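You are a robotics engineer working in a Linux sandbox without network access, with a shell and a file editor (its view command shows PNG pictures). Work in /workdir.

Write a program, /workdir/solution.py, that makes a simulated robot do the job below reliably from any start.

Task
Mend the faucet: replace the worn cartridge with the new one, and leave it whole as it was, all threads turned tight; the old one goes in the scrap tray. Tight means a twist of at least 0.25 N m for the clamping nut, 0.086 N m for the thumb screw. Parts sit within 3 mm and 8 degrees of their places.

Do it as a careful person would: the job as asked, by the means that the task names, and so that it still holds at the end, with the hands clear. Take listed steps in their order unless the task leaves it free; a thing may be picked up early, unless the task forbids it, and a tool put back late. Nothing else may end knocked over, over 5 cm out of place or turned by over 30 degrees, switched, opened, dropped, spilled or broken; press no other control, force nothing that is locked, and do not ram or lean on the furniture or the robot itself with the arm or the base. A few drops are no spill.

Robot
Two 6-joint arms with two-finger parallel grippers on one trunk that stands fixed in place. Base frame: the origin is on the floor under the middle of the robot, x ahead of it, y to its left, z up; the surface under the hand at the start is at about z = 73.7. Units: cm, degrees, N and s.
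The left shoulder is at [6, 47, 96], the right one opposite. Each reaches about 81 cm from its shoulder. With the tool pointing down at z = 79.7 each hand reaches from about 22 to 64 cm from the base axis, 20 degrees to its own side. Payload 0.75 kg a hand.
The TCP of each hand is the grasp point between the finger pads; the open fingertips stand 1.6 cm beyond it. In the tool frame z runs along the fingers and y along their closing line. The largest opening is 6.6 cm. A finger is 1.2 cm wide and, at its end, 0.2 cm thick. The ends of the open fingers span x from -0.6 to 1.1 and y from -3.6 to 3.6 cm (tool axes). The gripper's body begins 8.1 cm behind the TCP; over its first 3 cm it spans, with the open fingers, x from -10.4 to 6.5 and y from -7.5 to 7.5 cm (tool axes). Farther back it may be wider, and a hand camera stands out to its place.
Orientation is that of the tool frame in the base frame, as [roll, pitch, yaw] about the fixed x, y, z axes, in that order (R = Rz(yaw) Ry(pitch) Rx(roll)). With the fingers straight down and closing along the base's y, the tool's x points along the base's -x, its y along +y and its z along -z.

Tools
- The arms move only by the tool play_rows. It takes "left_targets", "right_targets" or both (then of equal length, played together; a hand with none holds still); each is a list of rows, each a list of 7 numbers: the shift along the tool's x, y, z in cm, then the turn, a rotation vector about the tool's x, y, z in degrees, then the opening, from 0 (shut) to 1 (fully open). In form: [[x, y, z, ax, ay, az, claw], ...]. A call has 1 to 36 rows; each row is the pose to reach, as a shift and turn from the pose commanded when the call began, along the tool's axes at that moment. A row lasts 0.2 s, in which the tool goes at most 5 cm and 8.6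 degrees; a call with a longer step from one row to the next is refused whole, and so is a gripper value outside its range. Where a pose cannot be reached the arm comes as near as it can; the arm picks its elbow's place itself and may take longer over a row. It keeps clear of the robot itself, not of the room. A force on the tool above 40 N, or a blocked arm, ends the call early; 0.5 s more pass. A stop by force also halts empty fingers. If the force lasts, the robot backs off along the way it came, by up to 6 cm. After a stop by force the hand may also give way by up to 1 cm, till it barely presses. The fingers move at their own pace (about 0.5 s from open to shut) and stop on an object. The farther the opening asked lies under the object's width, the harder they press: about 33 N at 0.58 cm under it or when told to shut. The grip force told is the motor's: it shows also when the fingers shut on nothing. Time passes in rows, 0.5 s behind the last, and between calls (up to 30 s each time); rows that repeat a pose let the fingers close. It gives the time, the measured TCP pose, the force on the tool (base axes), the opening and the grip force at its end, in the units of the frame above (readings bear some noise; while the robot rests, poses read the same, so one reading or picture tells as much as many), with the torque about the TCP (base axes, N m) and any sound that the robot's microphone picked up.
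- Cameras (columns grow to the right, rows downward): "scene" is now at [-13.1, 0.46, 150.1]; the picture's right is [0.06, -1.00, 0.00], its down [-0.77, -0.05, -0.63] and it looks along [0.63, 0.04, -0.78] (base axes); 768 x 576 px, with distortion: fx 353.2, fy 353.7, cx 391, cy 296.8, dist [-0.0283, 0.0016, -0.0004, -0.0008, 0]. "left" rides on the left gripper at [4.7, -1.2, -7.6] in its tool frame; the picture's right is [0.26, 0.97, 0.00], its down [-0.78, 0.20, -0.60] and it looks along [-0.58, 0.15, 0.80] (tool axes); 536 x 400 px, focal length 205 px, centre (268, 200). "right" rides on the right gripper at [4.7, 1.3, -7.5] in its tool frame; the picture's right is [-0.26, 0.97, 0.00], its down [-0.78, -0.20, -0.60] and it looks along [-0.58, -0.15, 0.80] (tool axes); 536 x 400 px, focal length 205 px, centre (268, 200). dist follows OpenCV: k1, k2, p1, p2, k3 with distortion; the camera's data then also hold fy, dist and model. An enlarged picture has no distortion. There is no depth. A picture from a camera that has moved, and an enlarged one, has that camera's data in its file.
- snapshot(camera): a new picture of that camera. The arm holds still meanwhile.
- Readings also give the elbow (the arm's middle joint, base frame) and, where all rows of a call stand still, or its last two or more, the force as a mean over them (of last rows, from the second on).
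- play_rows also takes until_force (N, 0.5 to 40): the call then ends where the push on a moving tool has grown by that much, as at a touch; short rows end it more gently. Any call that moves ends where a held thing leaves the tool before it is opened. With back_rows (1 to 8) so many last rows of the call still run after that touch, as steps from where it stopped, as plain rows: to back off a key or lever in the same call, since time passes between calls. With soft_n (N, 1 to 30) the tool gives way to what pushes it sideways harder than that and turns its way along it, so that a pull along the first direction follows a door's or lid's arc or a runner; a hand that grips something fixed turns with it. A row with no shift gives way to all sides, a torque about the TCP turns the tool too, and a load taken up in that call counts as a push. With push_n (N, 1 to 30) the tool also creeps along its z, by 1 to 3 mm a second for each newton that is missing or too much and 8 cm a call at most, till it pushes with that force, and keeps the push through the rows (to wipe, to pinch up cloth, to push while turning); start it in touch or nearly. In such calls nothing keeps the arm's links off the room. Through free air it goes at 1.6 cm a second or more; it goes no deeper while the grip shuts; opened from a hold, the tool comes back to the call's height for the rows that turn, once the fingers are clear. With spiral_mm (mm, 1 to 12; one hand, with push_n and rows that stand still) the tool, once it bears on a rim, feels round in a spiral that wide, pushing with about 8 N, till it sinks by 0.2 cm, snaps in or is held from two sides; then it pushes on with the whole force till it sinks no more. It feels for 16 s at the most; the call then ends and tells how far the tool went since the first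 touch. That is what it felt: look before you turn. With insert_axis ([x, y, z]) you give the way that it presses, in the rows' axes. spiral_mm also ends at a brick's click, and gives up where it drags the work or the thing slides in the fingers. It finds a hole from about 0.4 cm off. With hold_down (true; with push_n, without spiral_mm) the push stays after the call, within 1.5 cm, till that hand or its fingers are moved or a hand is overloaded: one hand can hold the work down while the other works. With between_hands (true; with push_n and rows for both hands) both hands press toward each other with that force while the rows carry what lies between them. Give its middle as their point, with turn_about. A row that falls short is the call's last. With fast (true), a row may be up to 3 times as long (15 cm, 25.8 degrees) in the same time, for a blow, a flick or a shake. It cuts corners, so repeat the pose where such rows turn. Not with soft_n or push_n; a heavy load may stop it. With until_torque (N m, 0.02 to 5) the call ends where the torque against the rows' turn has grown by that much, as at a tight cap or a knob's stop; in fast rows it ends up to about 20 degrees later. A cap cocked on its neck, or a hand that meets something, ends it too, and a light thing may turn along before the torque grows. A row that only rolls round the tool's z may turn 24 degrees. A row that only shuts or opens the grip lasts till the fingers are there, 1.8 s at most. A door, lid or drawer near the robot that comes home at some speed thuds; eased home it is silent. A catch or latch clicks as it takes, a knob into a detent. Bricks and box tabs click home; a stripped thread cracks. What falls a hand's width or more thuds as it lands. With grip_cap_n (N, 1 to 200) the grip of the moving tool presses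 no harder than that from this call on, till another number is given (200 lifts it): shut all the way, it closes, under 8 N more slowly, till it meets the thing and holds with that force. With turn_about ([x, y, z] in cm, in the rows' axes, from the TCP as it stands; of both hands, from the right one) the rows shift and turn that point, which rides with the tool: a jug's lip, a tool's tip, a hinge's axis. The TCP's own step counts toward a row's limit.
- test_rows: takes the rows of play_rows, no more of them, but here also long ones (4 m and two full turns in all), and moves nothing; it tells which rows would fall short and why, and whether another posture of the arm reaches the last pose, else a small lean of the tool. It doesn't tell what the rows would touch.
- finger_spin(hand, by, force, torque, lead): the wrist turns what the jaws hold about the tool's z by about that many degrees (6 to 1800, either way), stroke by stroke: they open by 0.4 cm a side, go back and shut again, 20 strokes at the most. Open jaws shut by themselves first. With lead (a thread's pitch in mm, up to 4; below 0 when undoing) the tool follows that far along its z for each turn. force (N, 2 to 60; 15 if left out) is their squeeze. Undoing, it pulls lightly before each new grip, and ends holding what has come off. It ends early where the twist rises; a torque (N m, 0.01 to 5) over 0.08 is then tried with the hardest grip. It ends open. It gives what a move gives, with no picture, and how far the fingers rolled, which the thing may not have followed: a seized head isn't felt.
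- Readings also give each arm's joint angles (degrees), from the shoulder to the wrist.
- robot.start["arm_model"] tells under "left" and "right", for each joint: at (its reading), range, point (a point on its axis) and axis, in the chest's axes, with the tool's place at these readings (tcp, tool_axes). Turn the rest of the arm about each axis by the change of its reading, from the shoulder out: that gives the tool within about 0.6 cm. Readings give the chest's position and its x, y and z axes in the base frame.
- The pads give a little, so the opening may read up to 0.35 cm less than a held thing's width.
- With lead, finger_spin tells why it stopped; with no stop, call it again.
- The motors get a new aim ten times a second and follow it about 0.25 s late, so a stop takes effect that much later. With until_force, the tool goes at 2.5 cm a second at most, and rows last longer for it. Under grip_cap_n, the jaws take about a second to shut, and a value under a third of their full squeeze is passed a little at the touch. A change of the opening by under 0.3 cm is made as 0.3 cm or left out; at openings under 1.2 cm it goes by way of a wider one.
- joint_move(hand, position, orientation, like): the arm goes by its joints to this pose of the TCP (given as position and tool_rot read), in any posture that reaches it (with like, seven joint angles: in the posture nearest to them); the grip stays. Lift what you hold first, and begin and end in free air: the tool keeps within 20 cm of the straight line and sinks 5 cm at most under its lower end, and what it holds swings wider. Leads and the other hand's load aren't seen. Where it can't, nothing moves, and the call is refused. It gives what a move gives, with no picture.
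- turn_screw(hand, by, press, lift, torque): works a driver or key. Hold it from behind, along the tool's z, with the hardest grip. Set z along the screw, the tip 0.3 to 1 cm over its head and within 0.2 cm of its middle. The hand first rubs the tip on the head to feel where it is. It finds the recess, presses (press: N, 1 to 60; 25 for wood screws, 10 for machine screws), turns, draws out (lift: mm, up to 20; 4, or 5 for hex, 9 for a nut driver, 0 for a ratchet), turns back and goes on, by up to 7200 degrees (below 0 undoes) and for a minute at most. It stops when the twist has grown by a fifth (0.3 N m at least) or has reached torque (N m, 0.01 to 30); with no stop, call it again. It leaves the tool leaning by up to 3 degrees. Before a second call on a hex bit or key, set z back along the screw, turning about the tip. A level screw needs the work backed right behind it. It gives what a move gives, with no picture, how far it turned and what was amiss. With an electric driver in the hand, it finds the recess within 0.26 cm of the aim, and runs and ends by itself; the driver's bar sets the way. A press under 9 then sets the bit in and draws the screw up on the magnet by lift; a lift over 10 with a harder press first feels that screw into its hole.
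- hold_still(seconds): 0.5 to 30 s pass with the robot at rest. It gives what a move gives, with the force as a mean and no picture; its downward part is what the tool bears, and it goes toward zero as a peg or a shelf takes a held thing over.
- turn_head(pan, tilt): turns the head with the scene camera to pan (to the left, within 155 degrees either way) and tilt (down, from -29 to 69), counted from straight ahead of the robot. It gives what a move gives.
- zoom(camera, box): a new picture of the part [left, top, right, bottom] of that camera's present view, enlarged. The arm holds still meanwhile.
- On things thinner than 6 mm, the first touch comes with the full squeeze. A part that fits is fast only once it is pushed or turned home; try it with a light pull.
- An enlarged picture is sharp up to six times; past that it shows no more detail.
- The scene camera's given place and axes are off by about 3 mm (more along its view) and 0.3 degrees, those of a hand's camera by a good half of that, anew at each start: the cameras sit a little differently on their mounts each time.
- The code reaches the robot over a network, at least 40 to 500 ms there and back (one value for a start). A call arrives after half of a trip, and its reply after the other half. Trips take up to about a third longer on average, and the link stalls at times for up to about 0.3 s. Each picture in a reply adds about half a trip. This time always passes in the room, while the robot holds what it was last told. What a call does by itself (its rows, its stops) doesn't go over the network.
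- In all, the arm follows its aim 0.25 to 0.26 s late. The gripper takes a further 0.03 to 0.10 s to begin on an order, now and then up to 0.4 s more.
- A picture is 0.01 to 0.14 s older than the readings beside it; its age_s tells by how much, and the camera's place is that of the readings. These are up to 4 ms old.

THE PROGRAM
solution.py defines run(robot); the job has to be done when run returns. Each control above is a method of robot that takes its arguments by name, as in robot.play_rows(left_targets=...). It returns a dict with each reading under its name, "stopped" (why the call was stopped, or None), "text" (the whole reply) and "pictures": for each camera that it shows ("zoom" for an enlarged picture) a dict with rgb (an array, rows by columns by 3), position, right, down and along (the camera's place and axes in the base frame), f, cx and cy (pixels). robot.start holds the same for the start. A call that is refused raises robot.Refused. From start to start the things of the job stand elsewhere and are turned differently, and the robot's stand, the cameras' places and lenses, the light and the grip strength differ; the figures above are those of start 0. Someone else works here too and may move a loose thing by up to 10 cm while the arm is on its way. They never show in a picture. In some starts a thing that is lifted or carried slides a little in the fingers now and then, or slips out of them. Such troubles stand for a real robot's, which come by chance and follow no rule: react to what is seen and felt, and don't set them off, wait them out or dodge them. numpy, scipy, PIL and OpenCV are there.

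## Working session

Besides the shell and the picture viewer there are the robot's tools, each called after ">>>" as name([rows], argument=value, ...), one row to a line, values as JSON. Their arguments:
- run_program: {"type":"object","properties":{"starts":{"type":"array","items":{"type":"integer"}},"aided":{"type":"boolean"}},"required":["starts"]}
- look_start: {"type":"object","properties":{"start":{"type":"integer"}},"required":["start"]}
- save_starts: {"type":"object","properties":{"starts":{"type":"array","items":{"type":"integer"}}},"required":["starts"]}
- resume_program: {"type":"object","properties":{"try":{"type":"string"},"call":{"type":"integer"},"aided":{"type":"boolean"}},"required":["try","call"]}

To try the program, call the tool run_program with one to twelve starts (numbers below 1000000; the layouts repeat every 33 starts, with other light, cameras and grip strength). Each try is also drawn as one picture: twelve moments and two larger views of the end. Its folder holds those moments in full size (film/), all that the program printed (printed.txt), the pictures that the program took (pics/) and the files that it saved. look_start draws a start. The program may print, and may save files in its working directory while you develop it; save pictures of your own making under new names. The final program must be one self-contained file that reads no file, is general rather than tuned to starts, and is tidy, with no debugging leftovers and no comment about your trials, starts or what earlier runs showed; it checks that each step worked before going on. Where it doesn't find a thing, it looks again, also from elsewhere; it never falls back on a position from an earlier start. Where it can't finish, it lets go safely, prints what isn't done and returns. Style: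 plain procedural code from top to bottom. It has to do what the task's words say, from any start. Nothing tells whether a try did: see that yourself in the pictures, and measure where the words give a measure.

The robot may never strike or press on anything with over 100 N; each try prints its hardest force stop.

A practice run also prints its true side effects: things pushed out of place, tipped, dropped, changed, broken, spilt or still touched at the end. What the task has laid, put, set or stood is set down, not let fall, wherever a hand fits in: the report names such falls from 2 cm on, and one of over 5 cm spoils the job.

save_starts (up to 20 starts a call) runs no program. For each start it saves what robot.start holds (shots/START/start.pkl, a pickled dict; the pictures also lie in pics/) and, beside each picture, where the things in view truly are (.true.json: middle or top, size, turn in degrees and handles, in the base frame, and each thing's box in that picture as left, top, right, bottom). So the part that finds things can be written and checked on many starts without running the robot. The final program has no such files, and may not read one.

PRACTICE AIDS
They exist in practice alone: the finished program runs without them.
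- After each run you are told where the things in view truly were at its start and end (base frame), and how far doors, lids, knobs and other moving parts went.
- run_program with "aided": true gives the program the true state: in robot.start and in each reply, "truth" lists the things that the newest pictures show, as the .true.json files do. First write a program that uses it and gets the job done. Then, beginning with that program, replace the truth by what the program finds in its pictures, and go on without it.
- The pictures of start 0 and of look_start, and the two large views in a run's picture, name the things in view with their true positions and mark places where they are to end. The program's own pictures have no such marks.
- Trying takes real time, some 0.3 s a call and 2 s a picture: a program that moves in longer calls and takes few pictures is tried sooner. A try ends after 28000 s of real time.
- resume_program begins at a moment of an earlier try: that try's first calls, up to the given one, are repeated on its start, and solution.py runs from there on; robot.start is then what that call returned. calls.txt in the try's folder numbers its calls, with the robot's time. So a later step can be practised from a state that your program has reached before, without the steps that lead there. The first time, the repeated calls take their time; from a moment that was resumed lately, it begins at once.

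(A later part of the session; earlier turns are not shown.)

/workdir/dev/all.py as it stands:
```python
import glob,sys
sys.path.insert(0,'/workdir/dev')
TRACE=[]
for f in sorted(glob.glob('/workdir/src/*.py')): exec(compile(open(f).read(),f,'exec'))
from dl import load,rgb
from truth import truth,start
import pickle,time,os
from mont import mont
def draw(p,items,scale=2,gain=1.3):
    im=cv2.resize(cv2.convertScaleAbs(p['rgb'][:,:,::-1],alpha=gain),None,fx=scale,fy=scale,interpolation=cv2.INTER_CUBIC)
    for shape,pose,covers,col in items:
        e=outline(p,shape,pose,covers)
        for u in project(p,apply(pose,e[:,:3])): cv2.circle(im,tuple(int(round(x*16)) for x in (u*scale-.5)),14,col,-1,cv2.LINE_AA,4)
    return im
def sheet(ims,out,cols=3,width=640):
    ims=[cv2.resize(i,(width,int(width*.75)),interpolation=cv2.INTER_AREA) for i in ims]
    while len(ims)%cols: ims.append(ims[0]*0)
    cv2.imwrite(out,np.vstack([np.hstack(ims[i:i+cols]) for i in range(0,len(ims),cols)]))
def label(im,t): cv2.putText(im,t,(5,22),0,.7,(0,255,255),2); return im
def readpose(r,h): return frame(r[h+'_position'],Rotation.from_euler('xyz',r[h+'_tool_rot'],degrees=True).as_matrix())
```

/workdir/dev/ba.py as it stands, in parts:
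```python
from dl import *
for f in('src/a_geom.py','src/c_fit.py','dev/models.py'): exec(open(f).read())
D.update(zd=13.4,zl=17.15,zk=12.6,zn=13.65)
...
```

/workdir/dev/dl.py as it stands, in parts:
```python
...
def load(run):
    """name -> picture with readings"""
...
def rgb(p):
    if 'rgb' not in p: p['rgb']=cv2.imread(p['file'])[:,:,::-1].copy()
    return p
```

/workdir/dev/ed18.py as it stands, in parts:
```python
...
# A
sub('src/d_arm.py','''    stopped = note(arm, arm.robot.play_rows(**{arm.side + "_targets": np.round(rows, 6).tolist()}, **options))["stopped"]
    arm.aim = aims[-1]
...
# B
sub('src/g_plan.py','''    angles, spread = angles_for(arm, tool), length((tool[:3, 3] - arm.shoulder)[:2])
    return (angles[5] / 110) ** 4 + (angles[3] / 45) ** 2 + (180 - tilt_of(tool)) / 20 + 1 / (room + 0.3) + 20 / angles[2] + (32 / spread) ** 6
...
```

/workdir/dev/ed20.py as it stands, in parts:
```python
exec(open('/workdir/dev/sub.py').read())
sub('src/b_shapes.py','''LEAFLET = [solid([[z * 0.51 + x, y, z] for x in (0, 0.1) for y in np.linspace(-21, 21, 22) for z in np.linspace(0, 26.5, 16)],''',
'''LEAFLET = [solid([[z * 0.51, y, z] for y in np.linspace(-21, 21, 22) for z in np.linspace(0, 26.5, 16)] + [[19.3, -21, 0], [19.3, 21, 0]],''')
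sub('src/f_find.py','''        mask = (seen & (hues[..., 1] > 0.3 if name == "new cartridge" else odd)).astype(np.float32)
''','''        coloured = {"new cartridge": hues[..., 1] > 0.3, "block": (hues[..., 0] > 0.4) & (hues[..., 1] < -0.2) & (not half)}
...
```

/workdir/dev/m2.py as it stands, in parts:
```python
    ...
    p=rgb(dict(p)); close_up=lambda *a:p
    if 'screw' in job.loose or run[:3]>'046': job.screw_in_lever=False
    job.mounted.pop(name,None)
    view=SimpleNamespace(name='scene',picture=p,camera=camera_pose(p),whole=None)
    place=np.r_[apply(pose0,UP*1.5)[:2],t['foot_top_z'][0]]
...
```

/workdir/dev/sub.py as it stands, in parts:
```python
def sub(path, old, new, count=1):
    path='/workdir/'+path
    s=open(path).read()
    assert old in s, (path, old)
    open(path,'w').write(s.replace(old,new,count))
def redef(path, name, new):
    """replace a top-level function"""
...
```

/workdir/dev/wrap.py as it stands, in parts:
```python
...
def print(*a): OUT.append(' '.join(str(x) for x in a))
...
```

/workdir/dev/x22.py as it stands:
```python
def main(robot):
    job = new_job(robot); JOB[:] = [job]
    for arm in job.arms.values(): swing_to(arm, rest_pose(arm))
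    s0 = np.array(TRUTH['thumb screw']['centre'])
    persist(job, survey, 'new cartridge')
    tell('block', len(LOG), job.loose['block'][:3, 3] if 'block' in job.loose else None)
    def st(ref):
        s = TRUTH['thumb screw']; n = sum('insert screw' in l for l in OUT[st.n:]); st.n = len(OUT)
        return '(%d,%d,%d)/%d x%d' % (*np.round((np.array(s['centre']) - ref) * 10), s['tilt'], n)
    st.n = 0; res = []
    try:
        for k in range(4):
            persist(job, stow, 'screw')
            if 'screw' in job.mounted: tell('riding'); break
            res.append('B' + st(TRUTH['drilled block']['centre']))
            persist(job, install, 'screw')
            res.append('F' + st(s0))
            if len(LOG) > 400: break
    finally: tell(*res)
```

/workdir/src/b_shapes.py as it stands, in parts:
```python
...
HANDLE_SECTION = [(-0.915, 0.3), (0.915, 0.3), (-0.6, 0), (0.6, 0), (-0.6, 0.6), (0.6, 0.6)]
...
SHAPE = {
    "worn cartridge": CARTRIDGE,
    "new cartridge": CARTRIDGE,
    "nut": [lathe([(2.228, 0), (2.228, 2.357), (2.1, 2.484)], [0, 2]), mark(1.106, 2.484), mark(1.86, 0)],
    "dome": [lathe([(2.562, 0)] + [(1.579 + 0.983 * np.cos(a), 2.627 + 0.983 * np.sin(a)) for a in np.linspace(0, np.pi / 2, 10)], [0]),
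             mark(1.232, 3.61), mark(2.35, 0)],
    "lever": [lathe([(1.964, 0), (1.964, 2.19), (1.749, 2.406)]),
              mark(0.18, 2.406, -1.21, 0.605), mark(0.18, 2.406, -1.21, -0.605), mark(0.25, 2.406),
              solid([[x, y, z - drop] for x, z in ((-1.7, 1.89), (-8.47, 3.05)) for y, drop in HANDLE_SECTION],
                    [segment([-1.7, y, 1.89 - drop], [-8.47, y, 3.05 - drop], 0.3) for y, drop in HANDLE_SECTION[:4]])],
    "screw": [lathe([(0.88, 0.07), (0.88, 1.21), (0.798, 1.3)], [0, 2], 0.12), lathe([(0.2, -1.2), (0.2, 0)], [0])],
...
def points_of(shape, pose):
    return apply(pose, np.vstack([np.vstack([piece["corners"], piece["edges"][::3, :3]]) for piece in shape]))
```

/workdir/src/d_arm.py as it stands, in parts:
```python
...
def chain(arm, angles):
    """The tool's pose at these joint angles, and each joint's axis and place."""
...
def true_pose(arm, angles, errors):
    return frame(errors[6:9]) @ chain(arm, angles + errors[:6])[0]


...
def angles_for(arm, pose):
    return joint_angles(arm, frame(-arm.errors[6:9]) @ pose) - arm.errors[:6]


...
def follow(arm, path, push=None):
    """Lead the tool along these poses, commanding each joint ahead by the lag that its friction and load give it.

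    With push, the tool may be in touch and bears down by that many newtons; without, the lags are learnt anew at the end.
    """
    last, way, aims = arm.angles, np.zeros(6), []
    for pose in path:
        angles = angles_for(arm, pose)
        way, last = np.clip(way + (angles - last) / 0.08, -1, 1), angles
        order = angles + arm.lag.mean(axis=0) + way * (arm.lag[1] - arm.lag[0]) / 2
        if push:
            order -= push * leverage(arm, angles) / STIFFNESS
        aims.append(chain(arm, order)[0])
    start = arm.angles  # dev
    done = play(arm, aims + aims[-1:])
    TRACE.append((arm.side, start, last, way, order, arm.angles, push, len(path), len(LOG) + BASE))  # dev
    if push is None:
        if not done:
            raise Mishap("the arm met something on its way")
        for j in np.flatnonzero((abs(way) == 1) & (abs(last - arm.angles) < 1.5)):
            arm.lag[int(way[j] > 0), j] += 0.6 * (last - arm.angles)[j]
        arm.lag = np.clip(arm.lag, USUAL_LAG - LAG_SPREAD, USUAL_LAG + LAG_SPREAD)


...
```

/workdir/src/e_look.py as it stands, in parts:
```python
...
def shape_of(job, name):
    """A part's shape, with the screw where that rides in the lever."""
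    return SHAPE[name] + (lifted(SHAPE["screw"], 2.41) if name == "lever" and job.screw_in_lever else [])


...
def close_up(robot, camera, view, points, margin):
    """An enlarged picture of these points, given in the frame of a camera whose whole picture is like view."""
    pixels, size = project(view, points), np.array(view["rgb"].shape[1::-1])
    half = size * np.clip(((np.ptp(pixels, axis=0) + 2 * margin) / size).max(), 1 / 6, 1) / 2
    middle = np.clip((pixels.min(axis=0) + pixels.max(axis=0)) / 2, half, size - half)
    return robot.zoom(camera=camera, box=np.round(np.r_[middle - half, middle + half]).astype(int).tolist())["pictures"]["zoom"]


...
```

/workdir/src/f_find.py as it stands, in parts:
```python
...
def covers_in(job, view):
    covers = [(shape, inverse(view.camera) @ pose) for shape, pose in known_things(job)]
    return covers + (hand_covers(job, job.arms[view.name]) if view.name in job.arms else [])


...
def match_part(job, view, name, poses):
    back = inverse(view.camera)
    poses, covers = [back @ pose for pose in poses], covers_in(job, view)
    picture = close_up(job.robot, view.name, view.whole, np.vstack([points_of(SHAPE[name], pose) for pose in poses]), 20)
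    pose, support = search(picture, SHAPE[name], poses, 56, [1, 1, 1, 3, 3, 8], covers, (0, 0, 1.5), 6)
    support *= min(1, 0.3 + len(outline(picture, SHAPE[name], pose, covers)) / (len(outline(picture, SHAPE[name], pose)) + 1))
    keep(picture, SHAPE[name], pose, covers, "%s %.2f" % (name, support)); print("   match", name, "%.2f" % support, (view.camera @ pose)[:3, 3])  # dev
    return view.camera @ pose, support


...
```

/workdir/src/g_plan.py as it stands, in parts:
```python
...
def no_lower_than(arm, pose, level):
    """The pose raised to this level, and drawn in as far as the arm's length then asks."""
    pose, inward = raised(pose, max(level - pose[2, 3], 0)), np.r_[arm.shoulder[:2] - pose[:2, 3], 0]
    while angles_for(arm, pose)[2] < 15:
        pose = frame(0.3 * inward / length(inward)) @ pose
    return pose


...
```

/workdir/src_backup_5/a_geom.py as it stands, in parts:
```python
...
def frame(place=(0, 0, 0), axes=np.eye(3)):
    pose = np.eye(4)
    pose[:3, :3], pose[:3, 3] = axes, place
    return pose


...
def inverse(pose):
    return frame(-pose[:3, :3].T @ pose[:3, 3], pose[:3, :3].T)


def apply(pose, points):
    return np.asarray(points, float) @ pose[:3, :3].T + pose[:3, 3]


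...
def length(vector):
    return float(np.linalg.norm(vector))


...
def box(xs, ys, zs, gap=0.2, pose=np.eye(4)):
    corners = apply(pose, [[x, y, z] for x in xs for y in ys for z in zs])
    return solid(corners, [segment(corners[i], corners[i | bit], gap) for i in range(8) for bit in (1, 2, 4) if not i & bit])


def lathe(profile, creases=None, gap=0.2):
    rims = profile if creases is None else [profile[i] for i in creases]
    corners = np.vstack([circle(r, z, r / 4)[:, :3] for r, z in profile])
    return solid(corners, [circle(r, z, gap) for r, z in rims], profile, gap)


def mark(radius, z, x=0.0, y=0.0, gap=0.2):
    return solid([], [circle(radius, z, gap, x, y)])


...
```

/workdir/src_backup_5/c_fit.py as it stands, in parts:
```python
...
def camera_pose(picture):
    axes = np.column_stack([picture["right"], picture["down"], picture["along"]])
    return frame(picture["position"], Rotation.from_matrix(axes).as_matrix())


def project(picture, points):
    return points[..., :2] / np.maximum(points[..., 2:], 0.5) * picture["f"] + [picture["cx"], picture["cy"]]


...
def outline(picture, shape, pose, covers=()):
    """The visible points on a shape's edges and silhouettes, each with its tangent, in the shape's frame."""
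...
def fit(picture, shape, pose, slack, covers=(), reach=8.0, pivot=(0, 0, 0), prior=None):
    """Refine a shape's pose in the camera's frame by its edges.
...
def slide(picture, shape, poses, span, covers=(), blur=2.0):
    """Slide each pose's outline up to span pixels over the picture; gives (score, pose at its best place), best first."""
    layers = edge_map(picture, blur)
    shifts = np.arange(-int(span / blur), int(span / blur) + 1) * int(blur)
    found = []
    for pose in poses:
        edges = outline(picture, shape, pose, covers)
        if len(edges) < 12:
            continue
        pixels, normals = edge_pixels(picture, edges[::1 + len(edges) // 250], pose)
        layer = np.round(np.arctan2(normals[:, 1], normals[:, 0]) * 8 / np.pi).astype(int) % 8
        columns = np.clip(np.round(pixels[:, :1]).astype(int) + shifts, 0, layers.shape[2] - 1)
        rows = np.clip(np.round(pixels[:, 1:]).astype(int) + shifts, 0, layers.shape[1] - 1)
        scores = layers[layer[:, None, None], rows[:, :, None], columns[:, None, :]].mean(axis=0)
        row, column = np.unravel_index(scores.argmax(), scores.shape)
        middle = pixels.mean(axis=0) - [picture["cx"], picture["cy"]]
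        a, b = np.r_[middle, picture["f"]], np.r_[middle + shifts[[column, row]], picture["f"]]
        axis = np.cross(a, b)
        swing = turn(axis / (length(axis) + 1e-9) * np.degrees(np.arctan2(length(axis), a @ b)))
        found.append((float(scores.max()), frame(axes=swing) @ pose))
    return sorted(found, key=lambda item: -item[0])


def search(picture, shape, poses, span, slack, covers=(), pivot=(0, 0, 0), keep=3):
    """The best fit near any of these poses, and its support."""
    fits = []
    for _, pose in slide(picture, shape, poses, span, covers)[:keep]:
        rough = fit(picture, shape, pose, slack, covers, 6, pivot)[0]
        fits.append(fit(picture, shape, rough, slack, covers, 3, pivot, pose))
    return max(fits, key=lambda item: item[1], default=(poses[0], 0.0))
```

View /workdir/tmp/a.png

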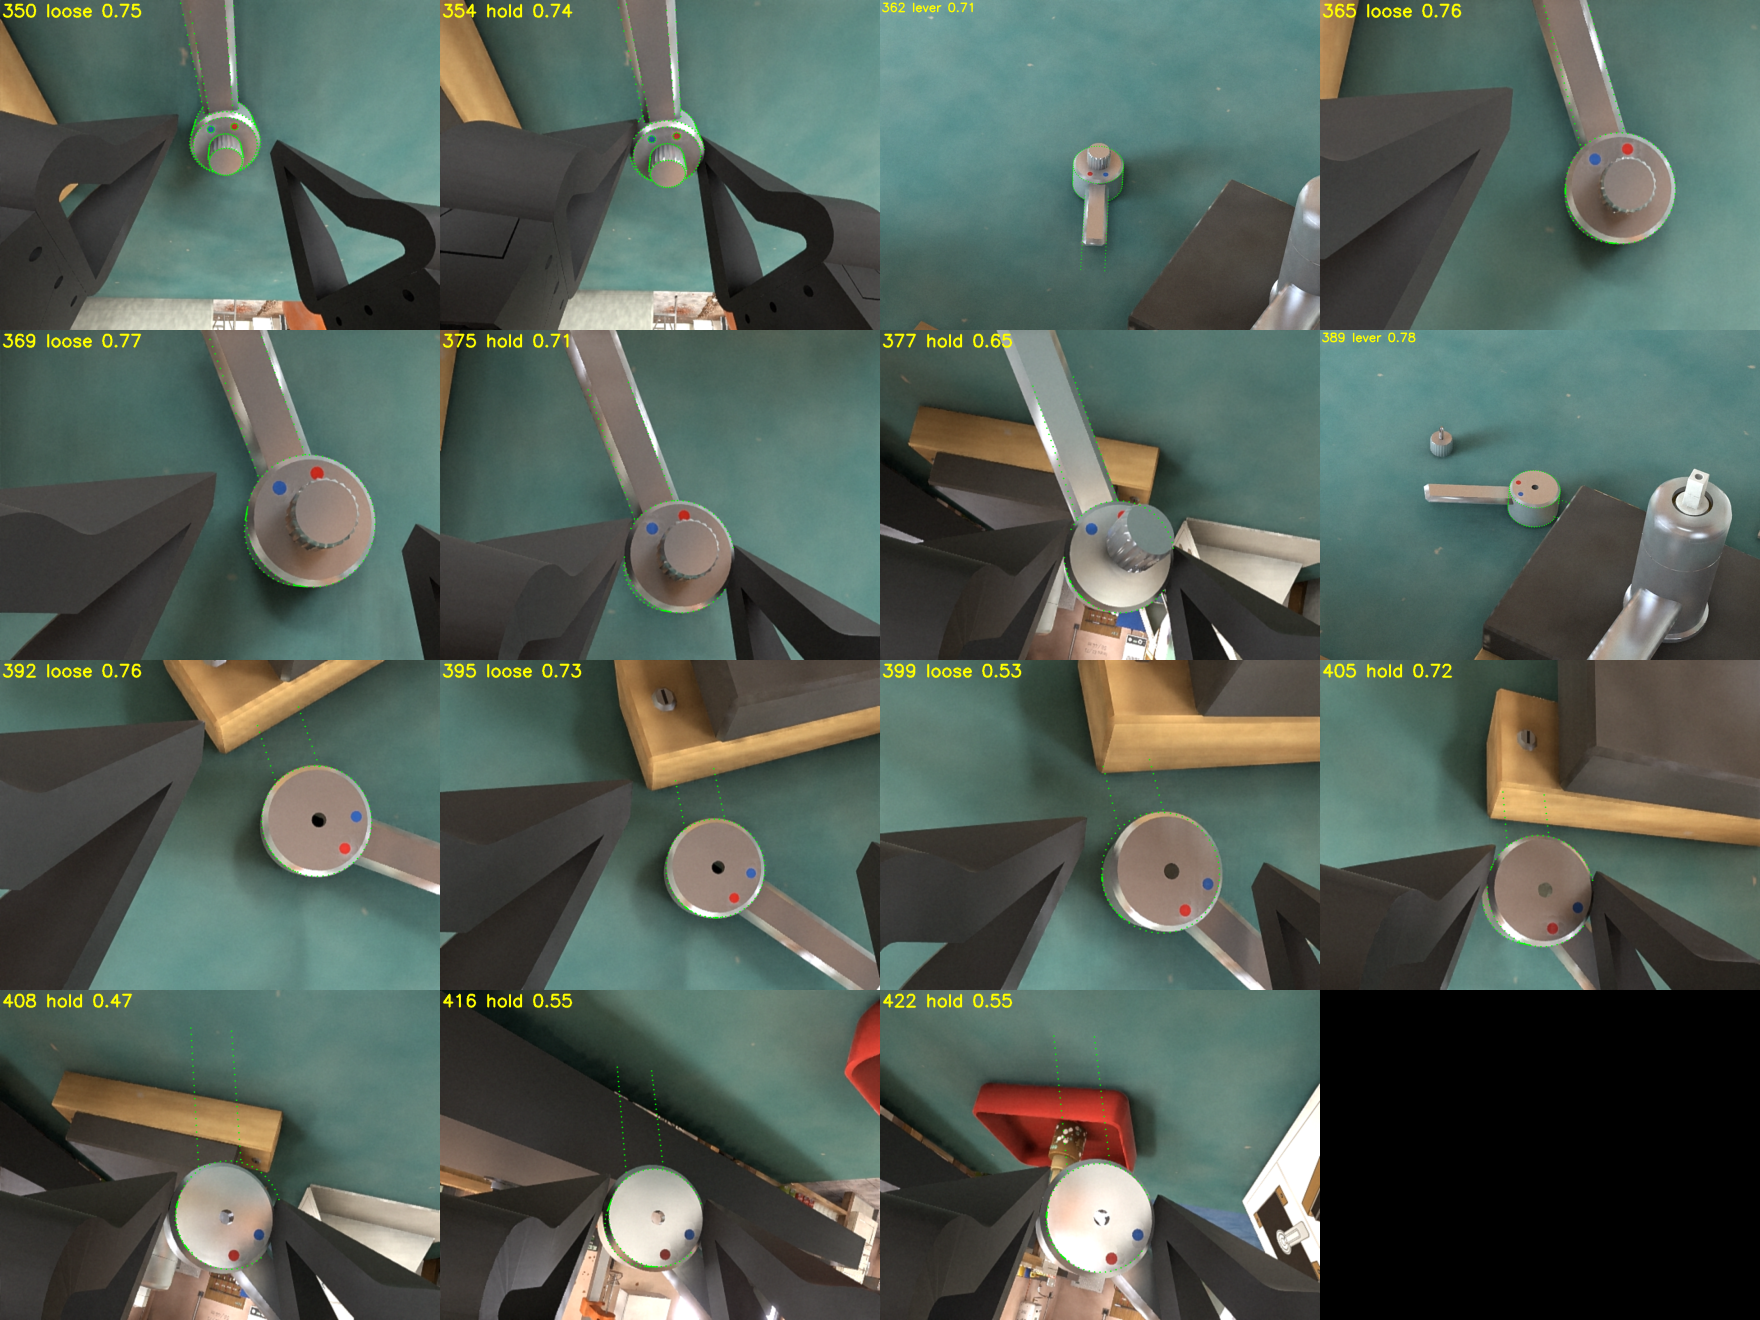

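```bash
cd /workdir && python3 - <<'E'
s=open('dev/m2.py').read()
s=s.replace("    job.mounted.pop(name,None)\n","    if isinstance(job.mounted,list): job.mounted=dict.fromkeys(job.mounted,0.)\n    job.mounted.pop(name,None); job.leaflet=getattr(job,'leaflet',None); job.screw_in_lever=getattr(job,'screw_in_lever',False)\n")
open('dev/m2.py','w').write(s)
E
python3 dev/m2.py
```

```text
033_start15 197 worn cartridge old 0.61 tilt 88 new 0.36 tilt 89 true 90 [ 0.44 -0.07 -0.45] 
033_start16 86 lever old 0.69 tilt 179 new 0.69 tilt 179 true 0 [-0.27  0.3  -0.78] BAD
033_start16 185 nut old 0.17 tilt 89 new 0.00 tilt 0 true 0 [-4.42  2.51 -0.06] BAD
033_start16 265 new cartridge old 0.65 tilt 88 new 0.46 tilt 88 true 90 [-0.53 -0.   -0.01] 
033_start17 506 lever old 0.70 tilt 179 new 0.70 tilt 179 true 0 [ 0.26 -0.12 -1.09] BAD
033_start18 82 lever old 0.67 tilt 179 new 0.66 tilt 179 true 0 [ 0.95 -0.25 -1.65] BAD
033_start20 266 nut old 0.44 tilt 86 new 0.38 tilt 87 true 21 [ 1.81  0.79 -1.5 ] BAD
038_start58 551 lever old 0.70 tilt 0 new 0.63 tilt 178 true 0 [ 0.12  0.37 -1.31] BAD
046_start4 603 lever old 0.85 tilt 179 new 0.84 tilt 179 true 0 [ 0.26 -4.05 -1.43] BAD
046_start4 684 lever old 0.22 tilt 92 new 0.00 tilt 0 true 175 [-6.78 -0.81 -0.48] BAD
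046_start4 685 lever old 0.21 tilt 93 new 0.00 tilt 0 true 175 [-7.33 -0.3  -0.48] BAD
046_start40 362 lever old 0.71 tilt 179 new 0.70 tilt 179 true 0 [-0.13  0.98 -1.18] BAD
046_start40 389 lever old 0.78 tilt 179 new 0.78 tilt 179 true 0 [ 3.06 -4.78 -1.46] BAD
048_start26 18 block old 0.47 tilt 0 new 0.48 tilt 0 true 0 [ 0.12  0.11 -0.14] 
048_start26 183 block old 0.40 tilt 1 new 0.40 tilt 0 true 0 [-0.91 -1.14 -0.38] 
048_start26 212 screw old 0.00 tilt 0 new 0.34 tilt 89 true 90 [-0.14  0.86 -0.66] 
048_start28 18 block old 0.24 tilt 1 new 0.46 tilt 0 true 0 [0.09 0.37 0.25] 
96 92.98520231246948
```

```bash
cd /workdir && cat > dev/ed21.py <<'E'
exec(open('/workdir/dev/sub.py').read())
sub('src/c_fit.py','''        found.append((float(scores.max()), frame(axes=swing) @ pose))
    return sorted(found, key=lambda item: -item[0])
''','''        found.append(((scores.max() - 0.15) * len(edges), frame(axes=swing) @ pose))
    return [pose for _, pose in sorted(found, key=lambda item: -item[0])]
''')
sub('src/c_fit.py','''gives (score, pose at its best place), best first."""''','''gives the poses at their best places, best first."""''')
redef('src/c_fit.py','search','''def search(picture, shape, poses, span, slack, covers=(), pivot=(0, 0, 0), count=3):
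    """Of the fits near these poses, the one that accounts for the most edges, and its support."""
    fits = []
    for pose in slide(picture, shape, poses, span, covers)[:count]:
        rough = fit(picture, shape, pose, slack, covers, 6, pivot)[0]
        fits.append(fit(picture, shape, rough, slack, covers, 3, pivot, pose))
    return max(fits, key=lambda item: (item[1] - 0.3) * len(outline(picture, shape, item[0], covers)), default=(poses[0], 0.0))
''')
E
python3 dev/ed21.py; grep -n "slide(" src/*.py; python3 dev/m2.py
cat > dev/m3.py <<'E'
exec(open('/workdir/dev/all.py').read())
M=pickle.load(open('tmp/matches.pkl','rb')); ims=[]
for run,c,name,p,pose0,t,job,s0 in M:
    if (name=='lever' and t['tilt']>45 or name=='dome' and t['tilt']>135) and s0>0.45:
        p=rgb(dict(p)); u=project(p,apply(inverse(camera_pose(p)),t['centre'])).astype(int)
        im=np.pad(p['rgb'][:,:,::-1],((200,200),(200,200),(0,0)))[u[1]+80:u[1]+320,u[0]+40:u[0]+360]
        ims.append(label(cv2.resize(cv2.convertScaleAbs(im,alpha=1.3),(640,480),interpolation=cv2.INTER_CUBIC),'%s %d'%(run,c)))
sheet(ims[:8],'tmp/b.png',4,480)
E
python3 dev/m3.py
```

```text
src/c_fit.py:133:def slide(picture, shape, poses, span, covers=(), blur=2.0):
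src/c_fit.py:159:    for pose in slide(picture, shape, poses, span, covers)[:count]:
033_start15 197 worn cartridge old 0.61 tilt 88 new 0.45 tilt 3 true 90 [1.47 0.38 0.27] BAD
033_start16 185 nut old 0.17 tilt 89 new 0.00 tilt 0 true 0 [-4.42  2.51 -0.06] BAD
033_start16 265 new cartridge old 0.65 tilt 88 new 0.46 tilt 88 true 90 [-0.53 -0.   -0.01] 
033_start17 596 lever old 0.68 tilt 177 new 0.61 tilt 1 true 176 [ 0.82  0.49 -0.23] BAD
033_start20 266 nut old 0.44 tilt 86 new 0.39 tilt 90 true 21 [ 1.65  0.59 -1.2 ] BAD
037_start22 140 lever old 0.60 tilt 178 new 0.50 tilt 4 true 176 [-0.27  0.57  0.07] BAD
046_start4 684 lever old 0.22 tilt 92 new 0.00 tilt 0 true 175 [-6.78 -0.81 -0.48] BAD
046_start4 685 lever old 0.21 tilt 93 new 0.00 tilt 0 true 175 [-7.33 -0.3  -0.48] BAD
048_start26 18 block old 0.47 tilt 0 new 0.39 tilt 0 true 0 [-0.52 -0.9  -0.97] 
048_start26 183 block old 0.40 tilt 1 new 0.40 tilt 0 true 0 [-0.91 -1.14 -0.38] 
048_start26 212 screw old 0.00 tilt 0 new 0.34 tilt 89 true 90 [-0.51 -0.29  0.02] 
048_start28 18 block old 0.24 tilt 1 new 0.46 tilt 0 true 0 [0.09 0.37 0.25] 
96 101.2333459854126
```

View /workdir/tmp/b.png

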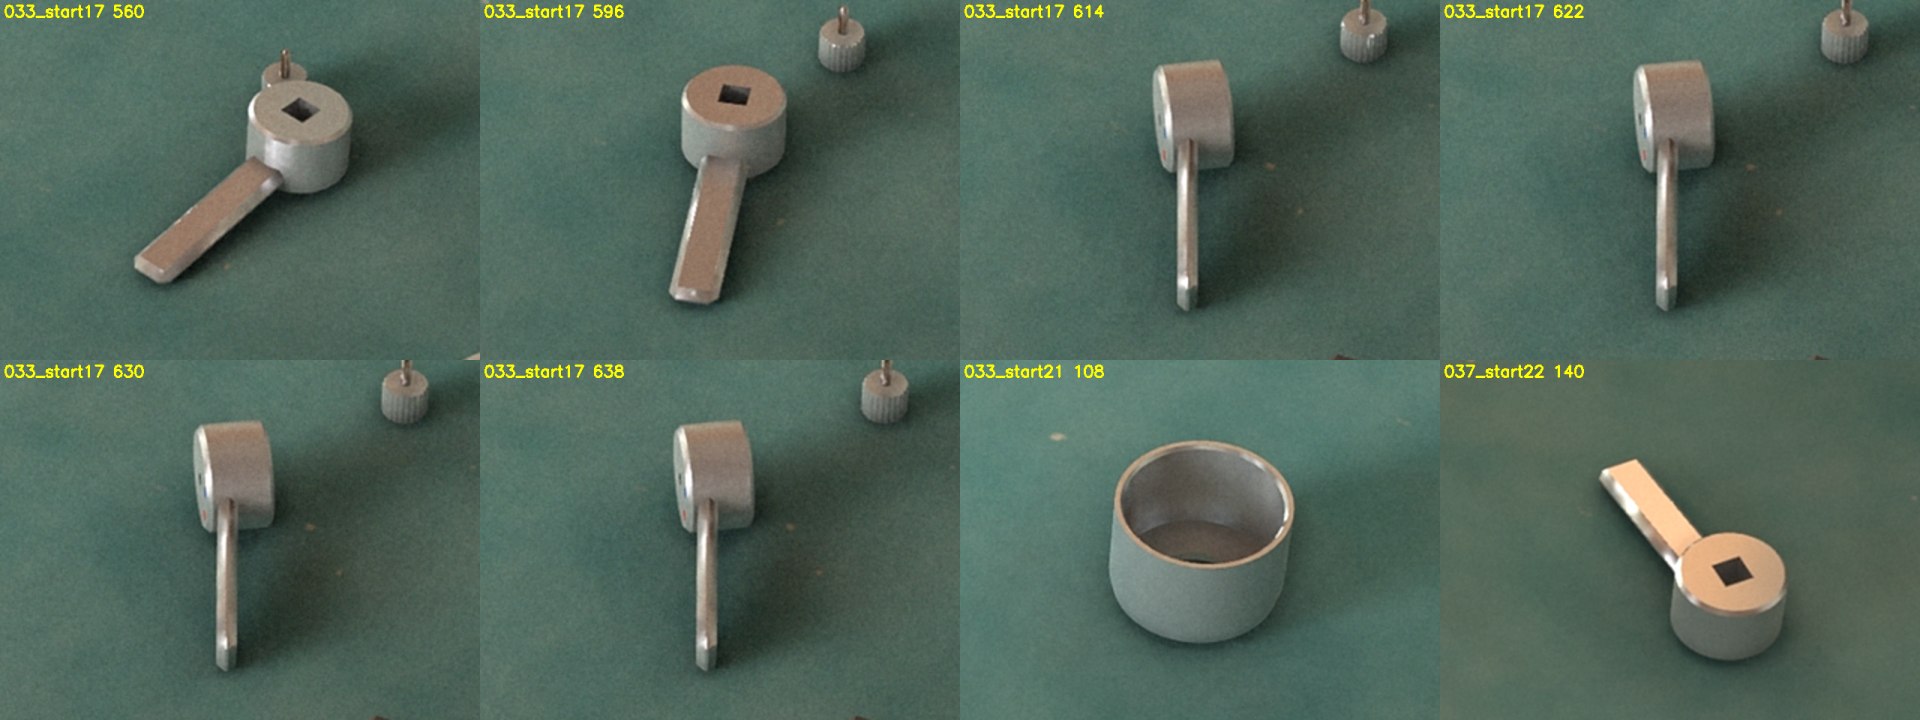

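```bash
cd /workdir && cat > dev/ed22.py <<'E'
exec(open('/workdir/dev/sub.py').read())
sub('src/b_shapes.py','''    "lever": [lathe([(1.964, 0), (1.964, 2.19), (1.749, 2.406)]),
''','''    "lever": [lathe([(1.964, 0), (1.964, 2.19), (1.749, 2.406)]), mark(1.8, -0.12), box((-0.56, 0.56), (-0.56, 0.56), (-0.12, 0.3), 0.12),
''')
sub('src/b_shapes.py','for y, drop in HANDLE_SECTION[:4]])],','for y, drop in HANDLE_SECTION])],')
sub('src/f_find.py','''    poses, covers = [back @ pose for pose in poses], covers_in(job, view)
    picture = close_up(job.robot, view.name, view.whole, np.vstack([points_of(SHAPE[name], pose) for pose in poses]), 20)
    pose, support = search(picture, SHAPE[name], poses, 56, [1, 1, 1, 3, 3, 8], covers, (0, 0, 1.5), 6)
    support *= min(1, 0.3 + len(outline(picture, SHAPE[name], pose, covers)) / (len(outline(picture, SHAPE[name], pose)) + 1))
''','''    shape, poses, covers = shape_of(job, name), [back @ pose for pose in poses], covers_in(job, view)
    picture = close_up(job.robot, view.name, view.whole, np.vstack([points_of(shape, pose) for pose in poses]), 20)
    pose, support = search(picture, shape, poses, 56, [1, 1, 1, 3, 3, 8], covers, (0, 0, 1.5), 10)
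    support *= min(1, 0.3 + len(outline(picture, shape, pose, covers)) / (len(outline(picture, shape, pose)) + 1))
''')
E
python3 dev/ed22.py; sed -i "s/    if 'screw' in job.loose or run\[:3\]>'046': job.screw_in_lever=False/    job.screw_in_lever=False/" dev/m2.py; python3 dev/m2.py
```

```text
033_start15 197 worn cartridge old 0.61 tilt 88 new 0.45 tilt 3 true 90 [1.47 0.38 0.27] BAD
033_start16 185 nut old 0.17 tilt 89 new 0.00 tilt 0 true 0 [-4.42  2.51 -0.06] BAD
033_start16 265 new cartridge old 0.65 tilt 88 new 0.46 tilt 88 true 90 [-0.53  0.   -0.02] 
033_start20 266 nut old 0.44 tilt 86 new 0.39 tilt 90 true 21 [ 1.66  0.59 -1.2 ] BAD
046_start4 684 lever old 0.22 tilt 92 new 0.00 tilt 0 true 175 [-6.78 -0.81 -0.42] BAD
046_start4 685 lever old 0.21 tilt 93 new 0.00 tilt 0 true 175 [-7.33 -0.3  -0.42] BAD
048_start26 18 block old 0.47 tilt 0 new 0.48 tilt 0 true 0 [ 0.12  0.11 -0.14] 
048_start26 183 block old 0.40 tilt 1 new 0.49 tilt 0 true 0 [-0.1   0.03  0.11] 
048_start26 212 screw old 0.00 tilt 0 new 0.34 tilt 89 true 90 [-0.51 -0.29  0.02] 
048_start28 18 block old 0.24 tilt 1 new 0.46 tilt 0 true 0 [0.09 0.37 0.25] 
96 123.40792274475098
```

View /workdir/tmp/a.png

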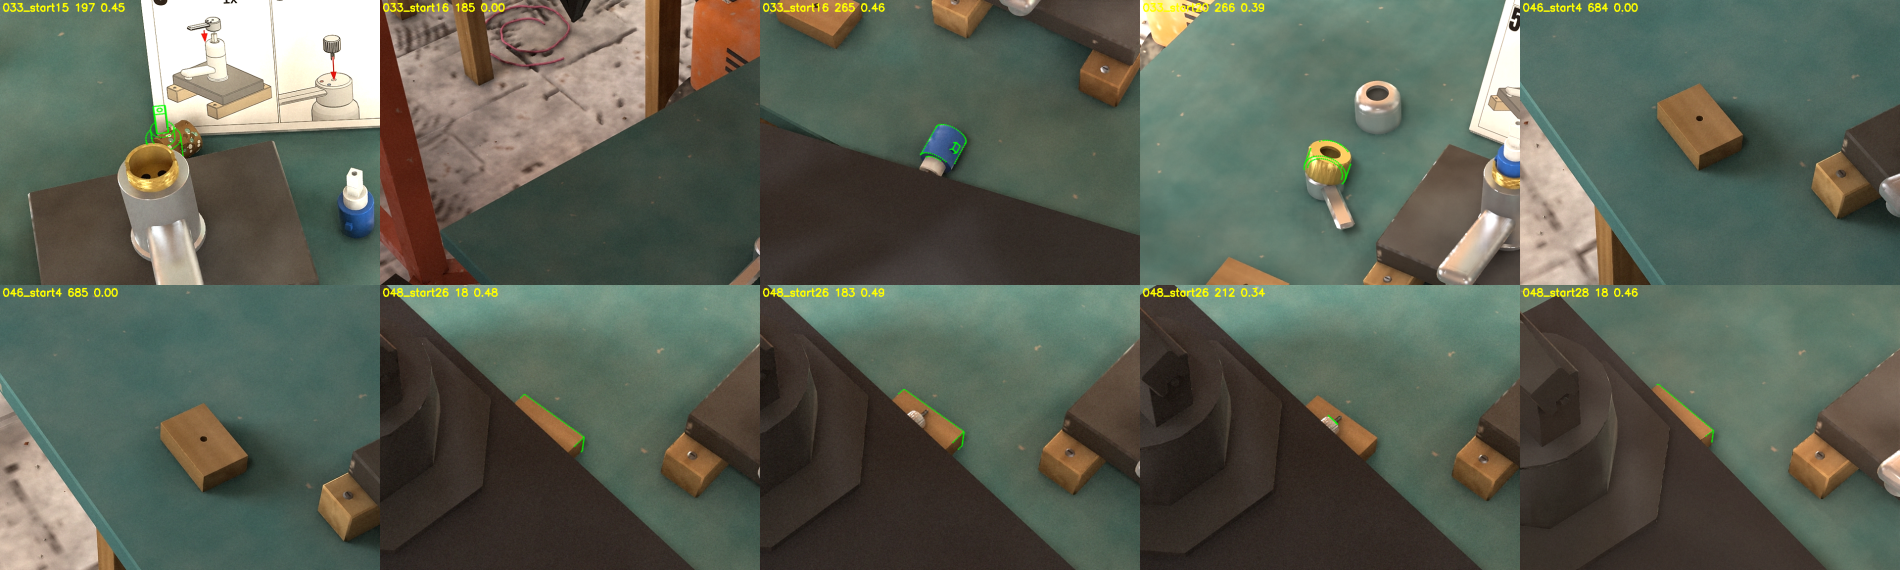

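```bash
cd /workdir && grep -n "MISHAP\|STUCK" runs/046_start42/dev.txt | cut -c1-200 | head -8; n=$(grep -n "located screw" runs/046_start42/dev.txt | head -1 | cut -d: -f1); sed -n "$((n-4)),$((n+32))p" runs/046_start42/dev.txt | cut -c1-230
```

```text
257:[427] MISHAP the fingers didn't get hold of the screw
267:[443] MISHAP the fingers didn't get hold of the screw
272:[448] MISHAP the screw isn't on the faucet
316:[507] MISHAP something holds the hand up
322:[513] MISHAP something holds the hand up
328:[519] MISHAP something holds the hand up
334:[525] MISHAP something holds the hand up
340:[531] MISHAP something holds the hand up
   match screw 0.28 [29.19 11.99 74.38]
   match screw 0.28 [78.56 49.32 75.3 ]
   match screw 0.32 [80.34 49.95 74.14]
   match screw 0.53 [40.64 15.68 93.67]
located screw [40.64 15.68 93.67] tilt 13.312685514852765
     true thumb screw [40.4, 15.3, 94.0] 97.0 26 [92.4, 95.6]
   loose screw 0.47 [40.53 15.58 93.27] change [-0.11 -0.11 -0.39] [ -0.75  -6.91 -10.85]
   loose screw 0.56 [40.72 15.82 93.71] change [0.19 0.24 0.44] [-1.24  3.26  9.39]
[499] grasp screw t 909.8 [41.08 16.24 95.93] z [-40.21 -19.76] yaw -171.9 F [7.56, -3.77, -1.16] T [-0.05, -0.05, -0.03] w 1.65 33.1
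   hold screw 0.55 [1.57 0.1  1.74] change [ 0.14  0.17 -0.05] [-1.7   0.96  1.97]
     true thumb screw [40.4, 15.3, 96.7] 94.0 19 [95.2, 98.3]
   [502] play_rows  ['heard: thud']
   hold screw 0.61 [1.53 0.09 1.73] change [-0.04 -0.01 -0.  ] [-0.11 -2.57 -0.19]
   settle 2 [-3.16  5.07  3.03]
   settle 3 [-3.16  5.07  3.04]
Trying again: something holds the hand up
[507] MISHAP something holds the hand up
== checkpoint 507 tighten screw
   hold screw 0.60 [1.53 0.09 1.72] change [ 0.01 -0.01 -0.02] [0.13 0.13 0.11]
   settle 2 [-3.22  5.11  2.94]
   settle 3 [-3.29  5.14  2.86]
Trying again: something holds the hand up
[513] MISHAP something holds the hand up
== checkpoint 513 tighten screw
   hold screw 0.54 [1.57 0.03 1.71] change [ 0.03 -0.05 -0.01] [ 0.73  2.58 -0.17]
   settle 2 [-3.78  7.5   1.85]
   settle 3 [-3.78  7.49  1.82]
Trying again: something holds the hand up
[519] MISHAP something holds the hand up
== checkpoint 519 tighten screw
   hold screw 0.57 [1.57 0.03 1.71] change [-0. -0.  0.] [-0.1  -0.25 -0.18]
   settle 2 [-4.16  8.46  1.52]
   settle 3 [-4.16  8.49  1.56]
Trying again: something holds the hand up
[525] MISHAP something holds the hand up
== checkpoint 525 tighten screw
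   hold screw 0.62 [1.65 0.04 1.84] change [0.08 0.01 0.12] [-0.09 -1.72  0.04]
```

```bash
cd /workdir && python3 - <<'E'
import pickle
L=pickle.load(open('runs/046_start42/log.pkl','rb'))
for i in range(486,522):
    n,kw,r,p=L[i]
    if n=='play_rows':
        k=[k for k in kw if 'targets' in k][0]; s=k.split('_')[0]
        print(i+1,s,len(kw[k]),r[s+'_position'],r[s+'_joint angles'],r[s+'_force'],[l[:200] for l in r['text'].split('\n') if 'reach' in l or 'stop' in l or 'short' in l])
E
```

```text
489 left 2 [38.96, 17.14, 99.55] [41.5, 17.1, 0.0, 79.5, 1.6, 83.0, 0.1] [-0.9, 0.3, -1.7] []
490 left 15 [40.79, 15.56, 101.67] [26.1, 44.0, 0.0, 46.7, 48.1, 119.7, -122.6] [-19.0, 8.7, -3.8] []
492 left 2 [40.8, 15.55, 101.67] [26.1, 44.0, 0.0, 46.6, 48.1, 119.7, -122.6] [-1.8, 1.0, 1.6] []
493 left 3 [40.32, 15.41, 99.97] [29.0, 45.6, 0.0, 43.8, 40.2, 121.4, -133.7] [-6.3, 3.7, -0.8] []
494 left 5 [40.46, 15.27, 96.65] [29.0, 46.2, 0.0, 48.7, 38.1, 116.7, -138.2] [3.9, -1.0, 3.9] []
496 left 3 [40.76, 15.76, 95.77] [26.2, 43.8, 0.0, 57.0, 42.8, 110.8, -134.2] [21.0, -9.5, -2.2] []
497 left 2 [40.63, 15.63, 96.23] [26.3, 43.0, 0.0, 57.5, 43.0, 110.4, -134.3] [20.8, -10.0, -0.9] []
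498 left 2 [40.7, 15.56, 96.59] [26.3, 42.8, 0.0, 57.1, 43.1, 110.5, -134.3] [9.4, -4.6, -5.0] []
499 left 2 [40.81, 15.67, 96.64] [26.2, 42.7, 0.0, 57.1, 43.1, 110.6, -134.5] [5.8, -3.4, -0.4] []
500 left 5 [40.85, 15.71, 99.35] [26.1, 42.0, 0.0, 53.2, 44.4, 114.1, -130.6] [2.4, -0.9, -8.0] []
502 left 36 [39.08, 16.86, 99.83] [37.7, 43.1, 0.0, 41.5, 12.8, 125.6, -46.2] [1.3, -1.3, -1.3] ['left hand out of reach, approached as far as the arm can: row 18 (row 18: joint 5 at its end (1 is at the shoulder); short by 0.2 cm and 7.0 degrees)']
503 left 9 [38.0, 19.2, 99.96] [34.0, 34.7, 0.0, 56.8, 17.0, 118.3, -30.6] [19.1, -12.9, 2.9] []
505 left 23 [37.93, 19.27, 100.38] [33.9, 38.6, 0.0, 51.0, 18.6, 125.2, -37.5] [-16.7, 10.4, -4.8] ['left hand out of reach, approached as far as the arm can: row 1 (row 1: joint 5 at its end (1 is at the shoulder); short by 0.6 cm and 11.0 degrees)']
506 left 24 [37.9, 19.27, 100.38] [33.9, 38.8, 0.0, 50.8, 18.7, 125.5, -37.9] [-17.2, 11.6, -5.2] ['left hand out of reach, approached as far as the arm can: row 1 (row 1: joint 5 at its end (1 is at the shoulder); short by 1.0 cm and 22.0 degrees)']
507 left 24 [37.9, 19.27, 100.39] [33.9, 38.8, 0.0, 50.8, 18.7, 125.5, -38.0] [-6.8, 4.1, -0.3] ['left hand out of reach, approached as far as the arm can: row 1 (row 1: joint 5 at its end (1 is at the shoulder); short by 1.0 cm and 22.0 degrees)']
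508 left 36 [37.91, 19.27, 100.39] [33.9, 38.8, 0.0, 50.8, 18.7, 125.5, -38.7] [2.7, -1.8, 4.4] ['left hand out of reach, approached as far as the arm can: row 1 (row 1: joint 5 at its end (1 is at the shoulder); short by 0.9 cm and 20.0 degrees)']
509 left 1 [37.91, 19.27, 100.39] [33.9, 38.8, 0.0, 50.8, 18.7, 125.5, -38.7] [2.1, -2.2, 4.3] []
511 left 25 [37.89, 19.28, 100.36] [33.9, 38.8, 0.0, 50.9, 18.7, 125.5, -39.3] [1.5, -2.2, 3.7] ['left hand out of reach, approached as far as the arm can: row 1 (row 1: joint 5 at its end (1 is at the shoulder); short by 1.0 cm and 22.0 degrees)']
512 left 25 [37.84, 19.32, 100.28] [33.9, 38.8, 0.0, 51.1, 18.7, 125.5, -39.8] [3.0, -2.7, 4.2] ['left hand out of reach, approached as far as the arm can: row 1 (row 1: joint 5 at its end (1 is at the shoulder); short by 1.0 cm and 22.0 degrees)']
513 left 25 [37.77, 19.35, 100.2] [33.9, 38.8, 0.0, 51.3, 18.7, 125.5, -40.3] [3.2, -2.3, 4.0] ['left hand out of reach, approached as far as the arm can: row 1 (row 1: joint 5 at its end (1 is at the shoulder); short by 1.0 cm and 23.0 degrees)']
514 left 36 [37.76, 19.37, 100.15] [33.9, 38.8, 0.0, 51.5, 18.7, 125.5, -40.9] [4.3, -2.0, 3.4] ['left hand out of reach, approached as far as the arm can: row 1 (row 1: joint 5 at its end (1 is at the shoulder); short by 0.8 cm and 21.0 degrees)']
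515 left 2 [37.23, 21.45, 98.53] [32.4, 36.2, 0.0, 59.8, 16.6, 122.3, -44.5] [17.8, -11.6, 1.3] []
517 left 25 [37.2, 21.66, 99.13] [32.5, 37.2, 0.0, 57.7, 16.6, 125.4, -48.3] [-15.5, 9.7, -3.5] ['left hand out of reach, approached as far as the arm can: row 1 (row 1: joint 5 at its end (1 is at the shoulder); short by 0.8 cm and 18.0 degrees)']
518 left 25 [37.21, 21.66, 99.14] [32.5, 37.2, 0.0, 57.7, 16.6, 125.4, -48.4] [-5.0, 3.1, 0.2] ['left hand out of reach, approached as far as the arm can: row 1 (row 1: joint 5 at its end (1 is at the shoulder); short by 1.1 cm and 24.0 degrees)']
519 left 25 [37.21, 21.65, 99.11] [32.5, 37.3, 0.0, 57.7, 16.6, 125.4, -49.2] [-9.1, 5.6, -0.2] ['left hand out of reach, approached as far as the arm can: row 1 (row 1: joint 5 at its end (1 is at the shoulder); short by 1.2 cm and 24.0 degrees)']
520 left 36 [37.18, 21.61, 99.12] [32.5, 37.3, 0.0, 57.7, 16.7, 125.4, -49.3] [-3.9, 2.4, 1.7] ['left hand out of reach, approached as far as the arm can: row 1 (row 1: joint 5 at its end (1 is at the shoulder); short by 1.0 cm and 22.0 degrees)']
521 left 3 [36.89, 23.16, 97.96] [31.3, 36.2, 0.0, 62.5, 15.1, 123.7, -51.6] [17.6, -11.0, 0.6] []
```

```bash
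cd /workdir && cat > dev/ed23.py <<'E'
exec(open('/workdir/dev/sub.py').read())
sub('src/d_arm.py','aims.append(chain(arm, order)[0])','aims.append(chain(arm, np.clip(order, arm.limits[0] + 1, arm.limits[1] - 1))[0])')
sub('src/g_plan.py','''and drawn in as far as the arm's length then asks."""''','''and drawn in or bent as far as the arm's length and joints then ask."""''')
sub('src/g_plan.py','''        pose = frame(0.3 * inward / length(inward)) @ pose
    return pose
''','''        pose = frame(0.3 * inward / length(inward)) @ pose
    return true_pose(arm, np.clip(angles_for(arm, pose), arm.limits[0] + 3, arm.limits[1] - 3), arm.errors)
''')
E
python3 dev/ed23.py; sed -i 's/range(4)/range(3)/' dev/x22.py; python3 dev/mk.py dev/x22.py
```

```text
(no output)
```

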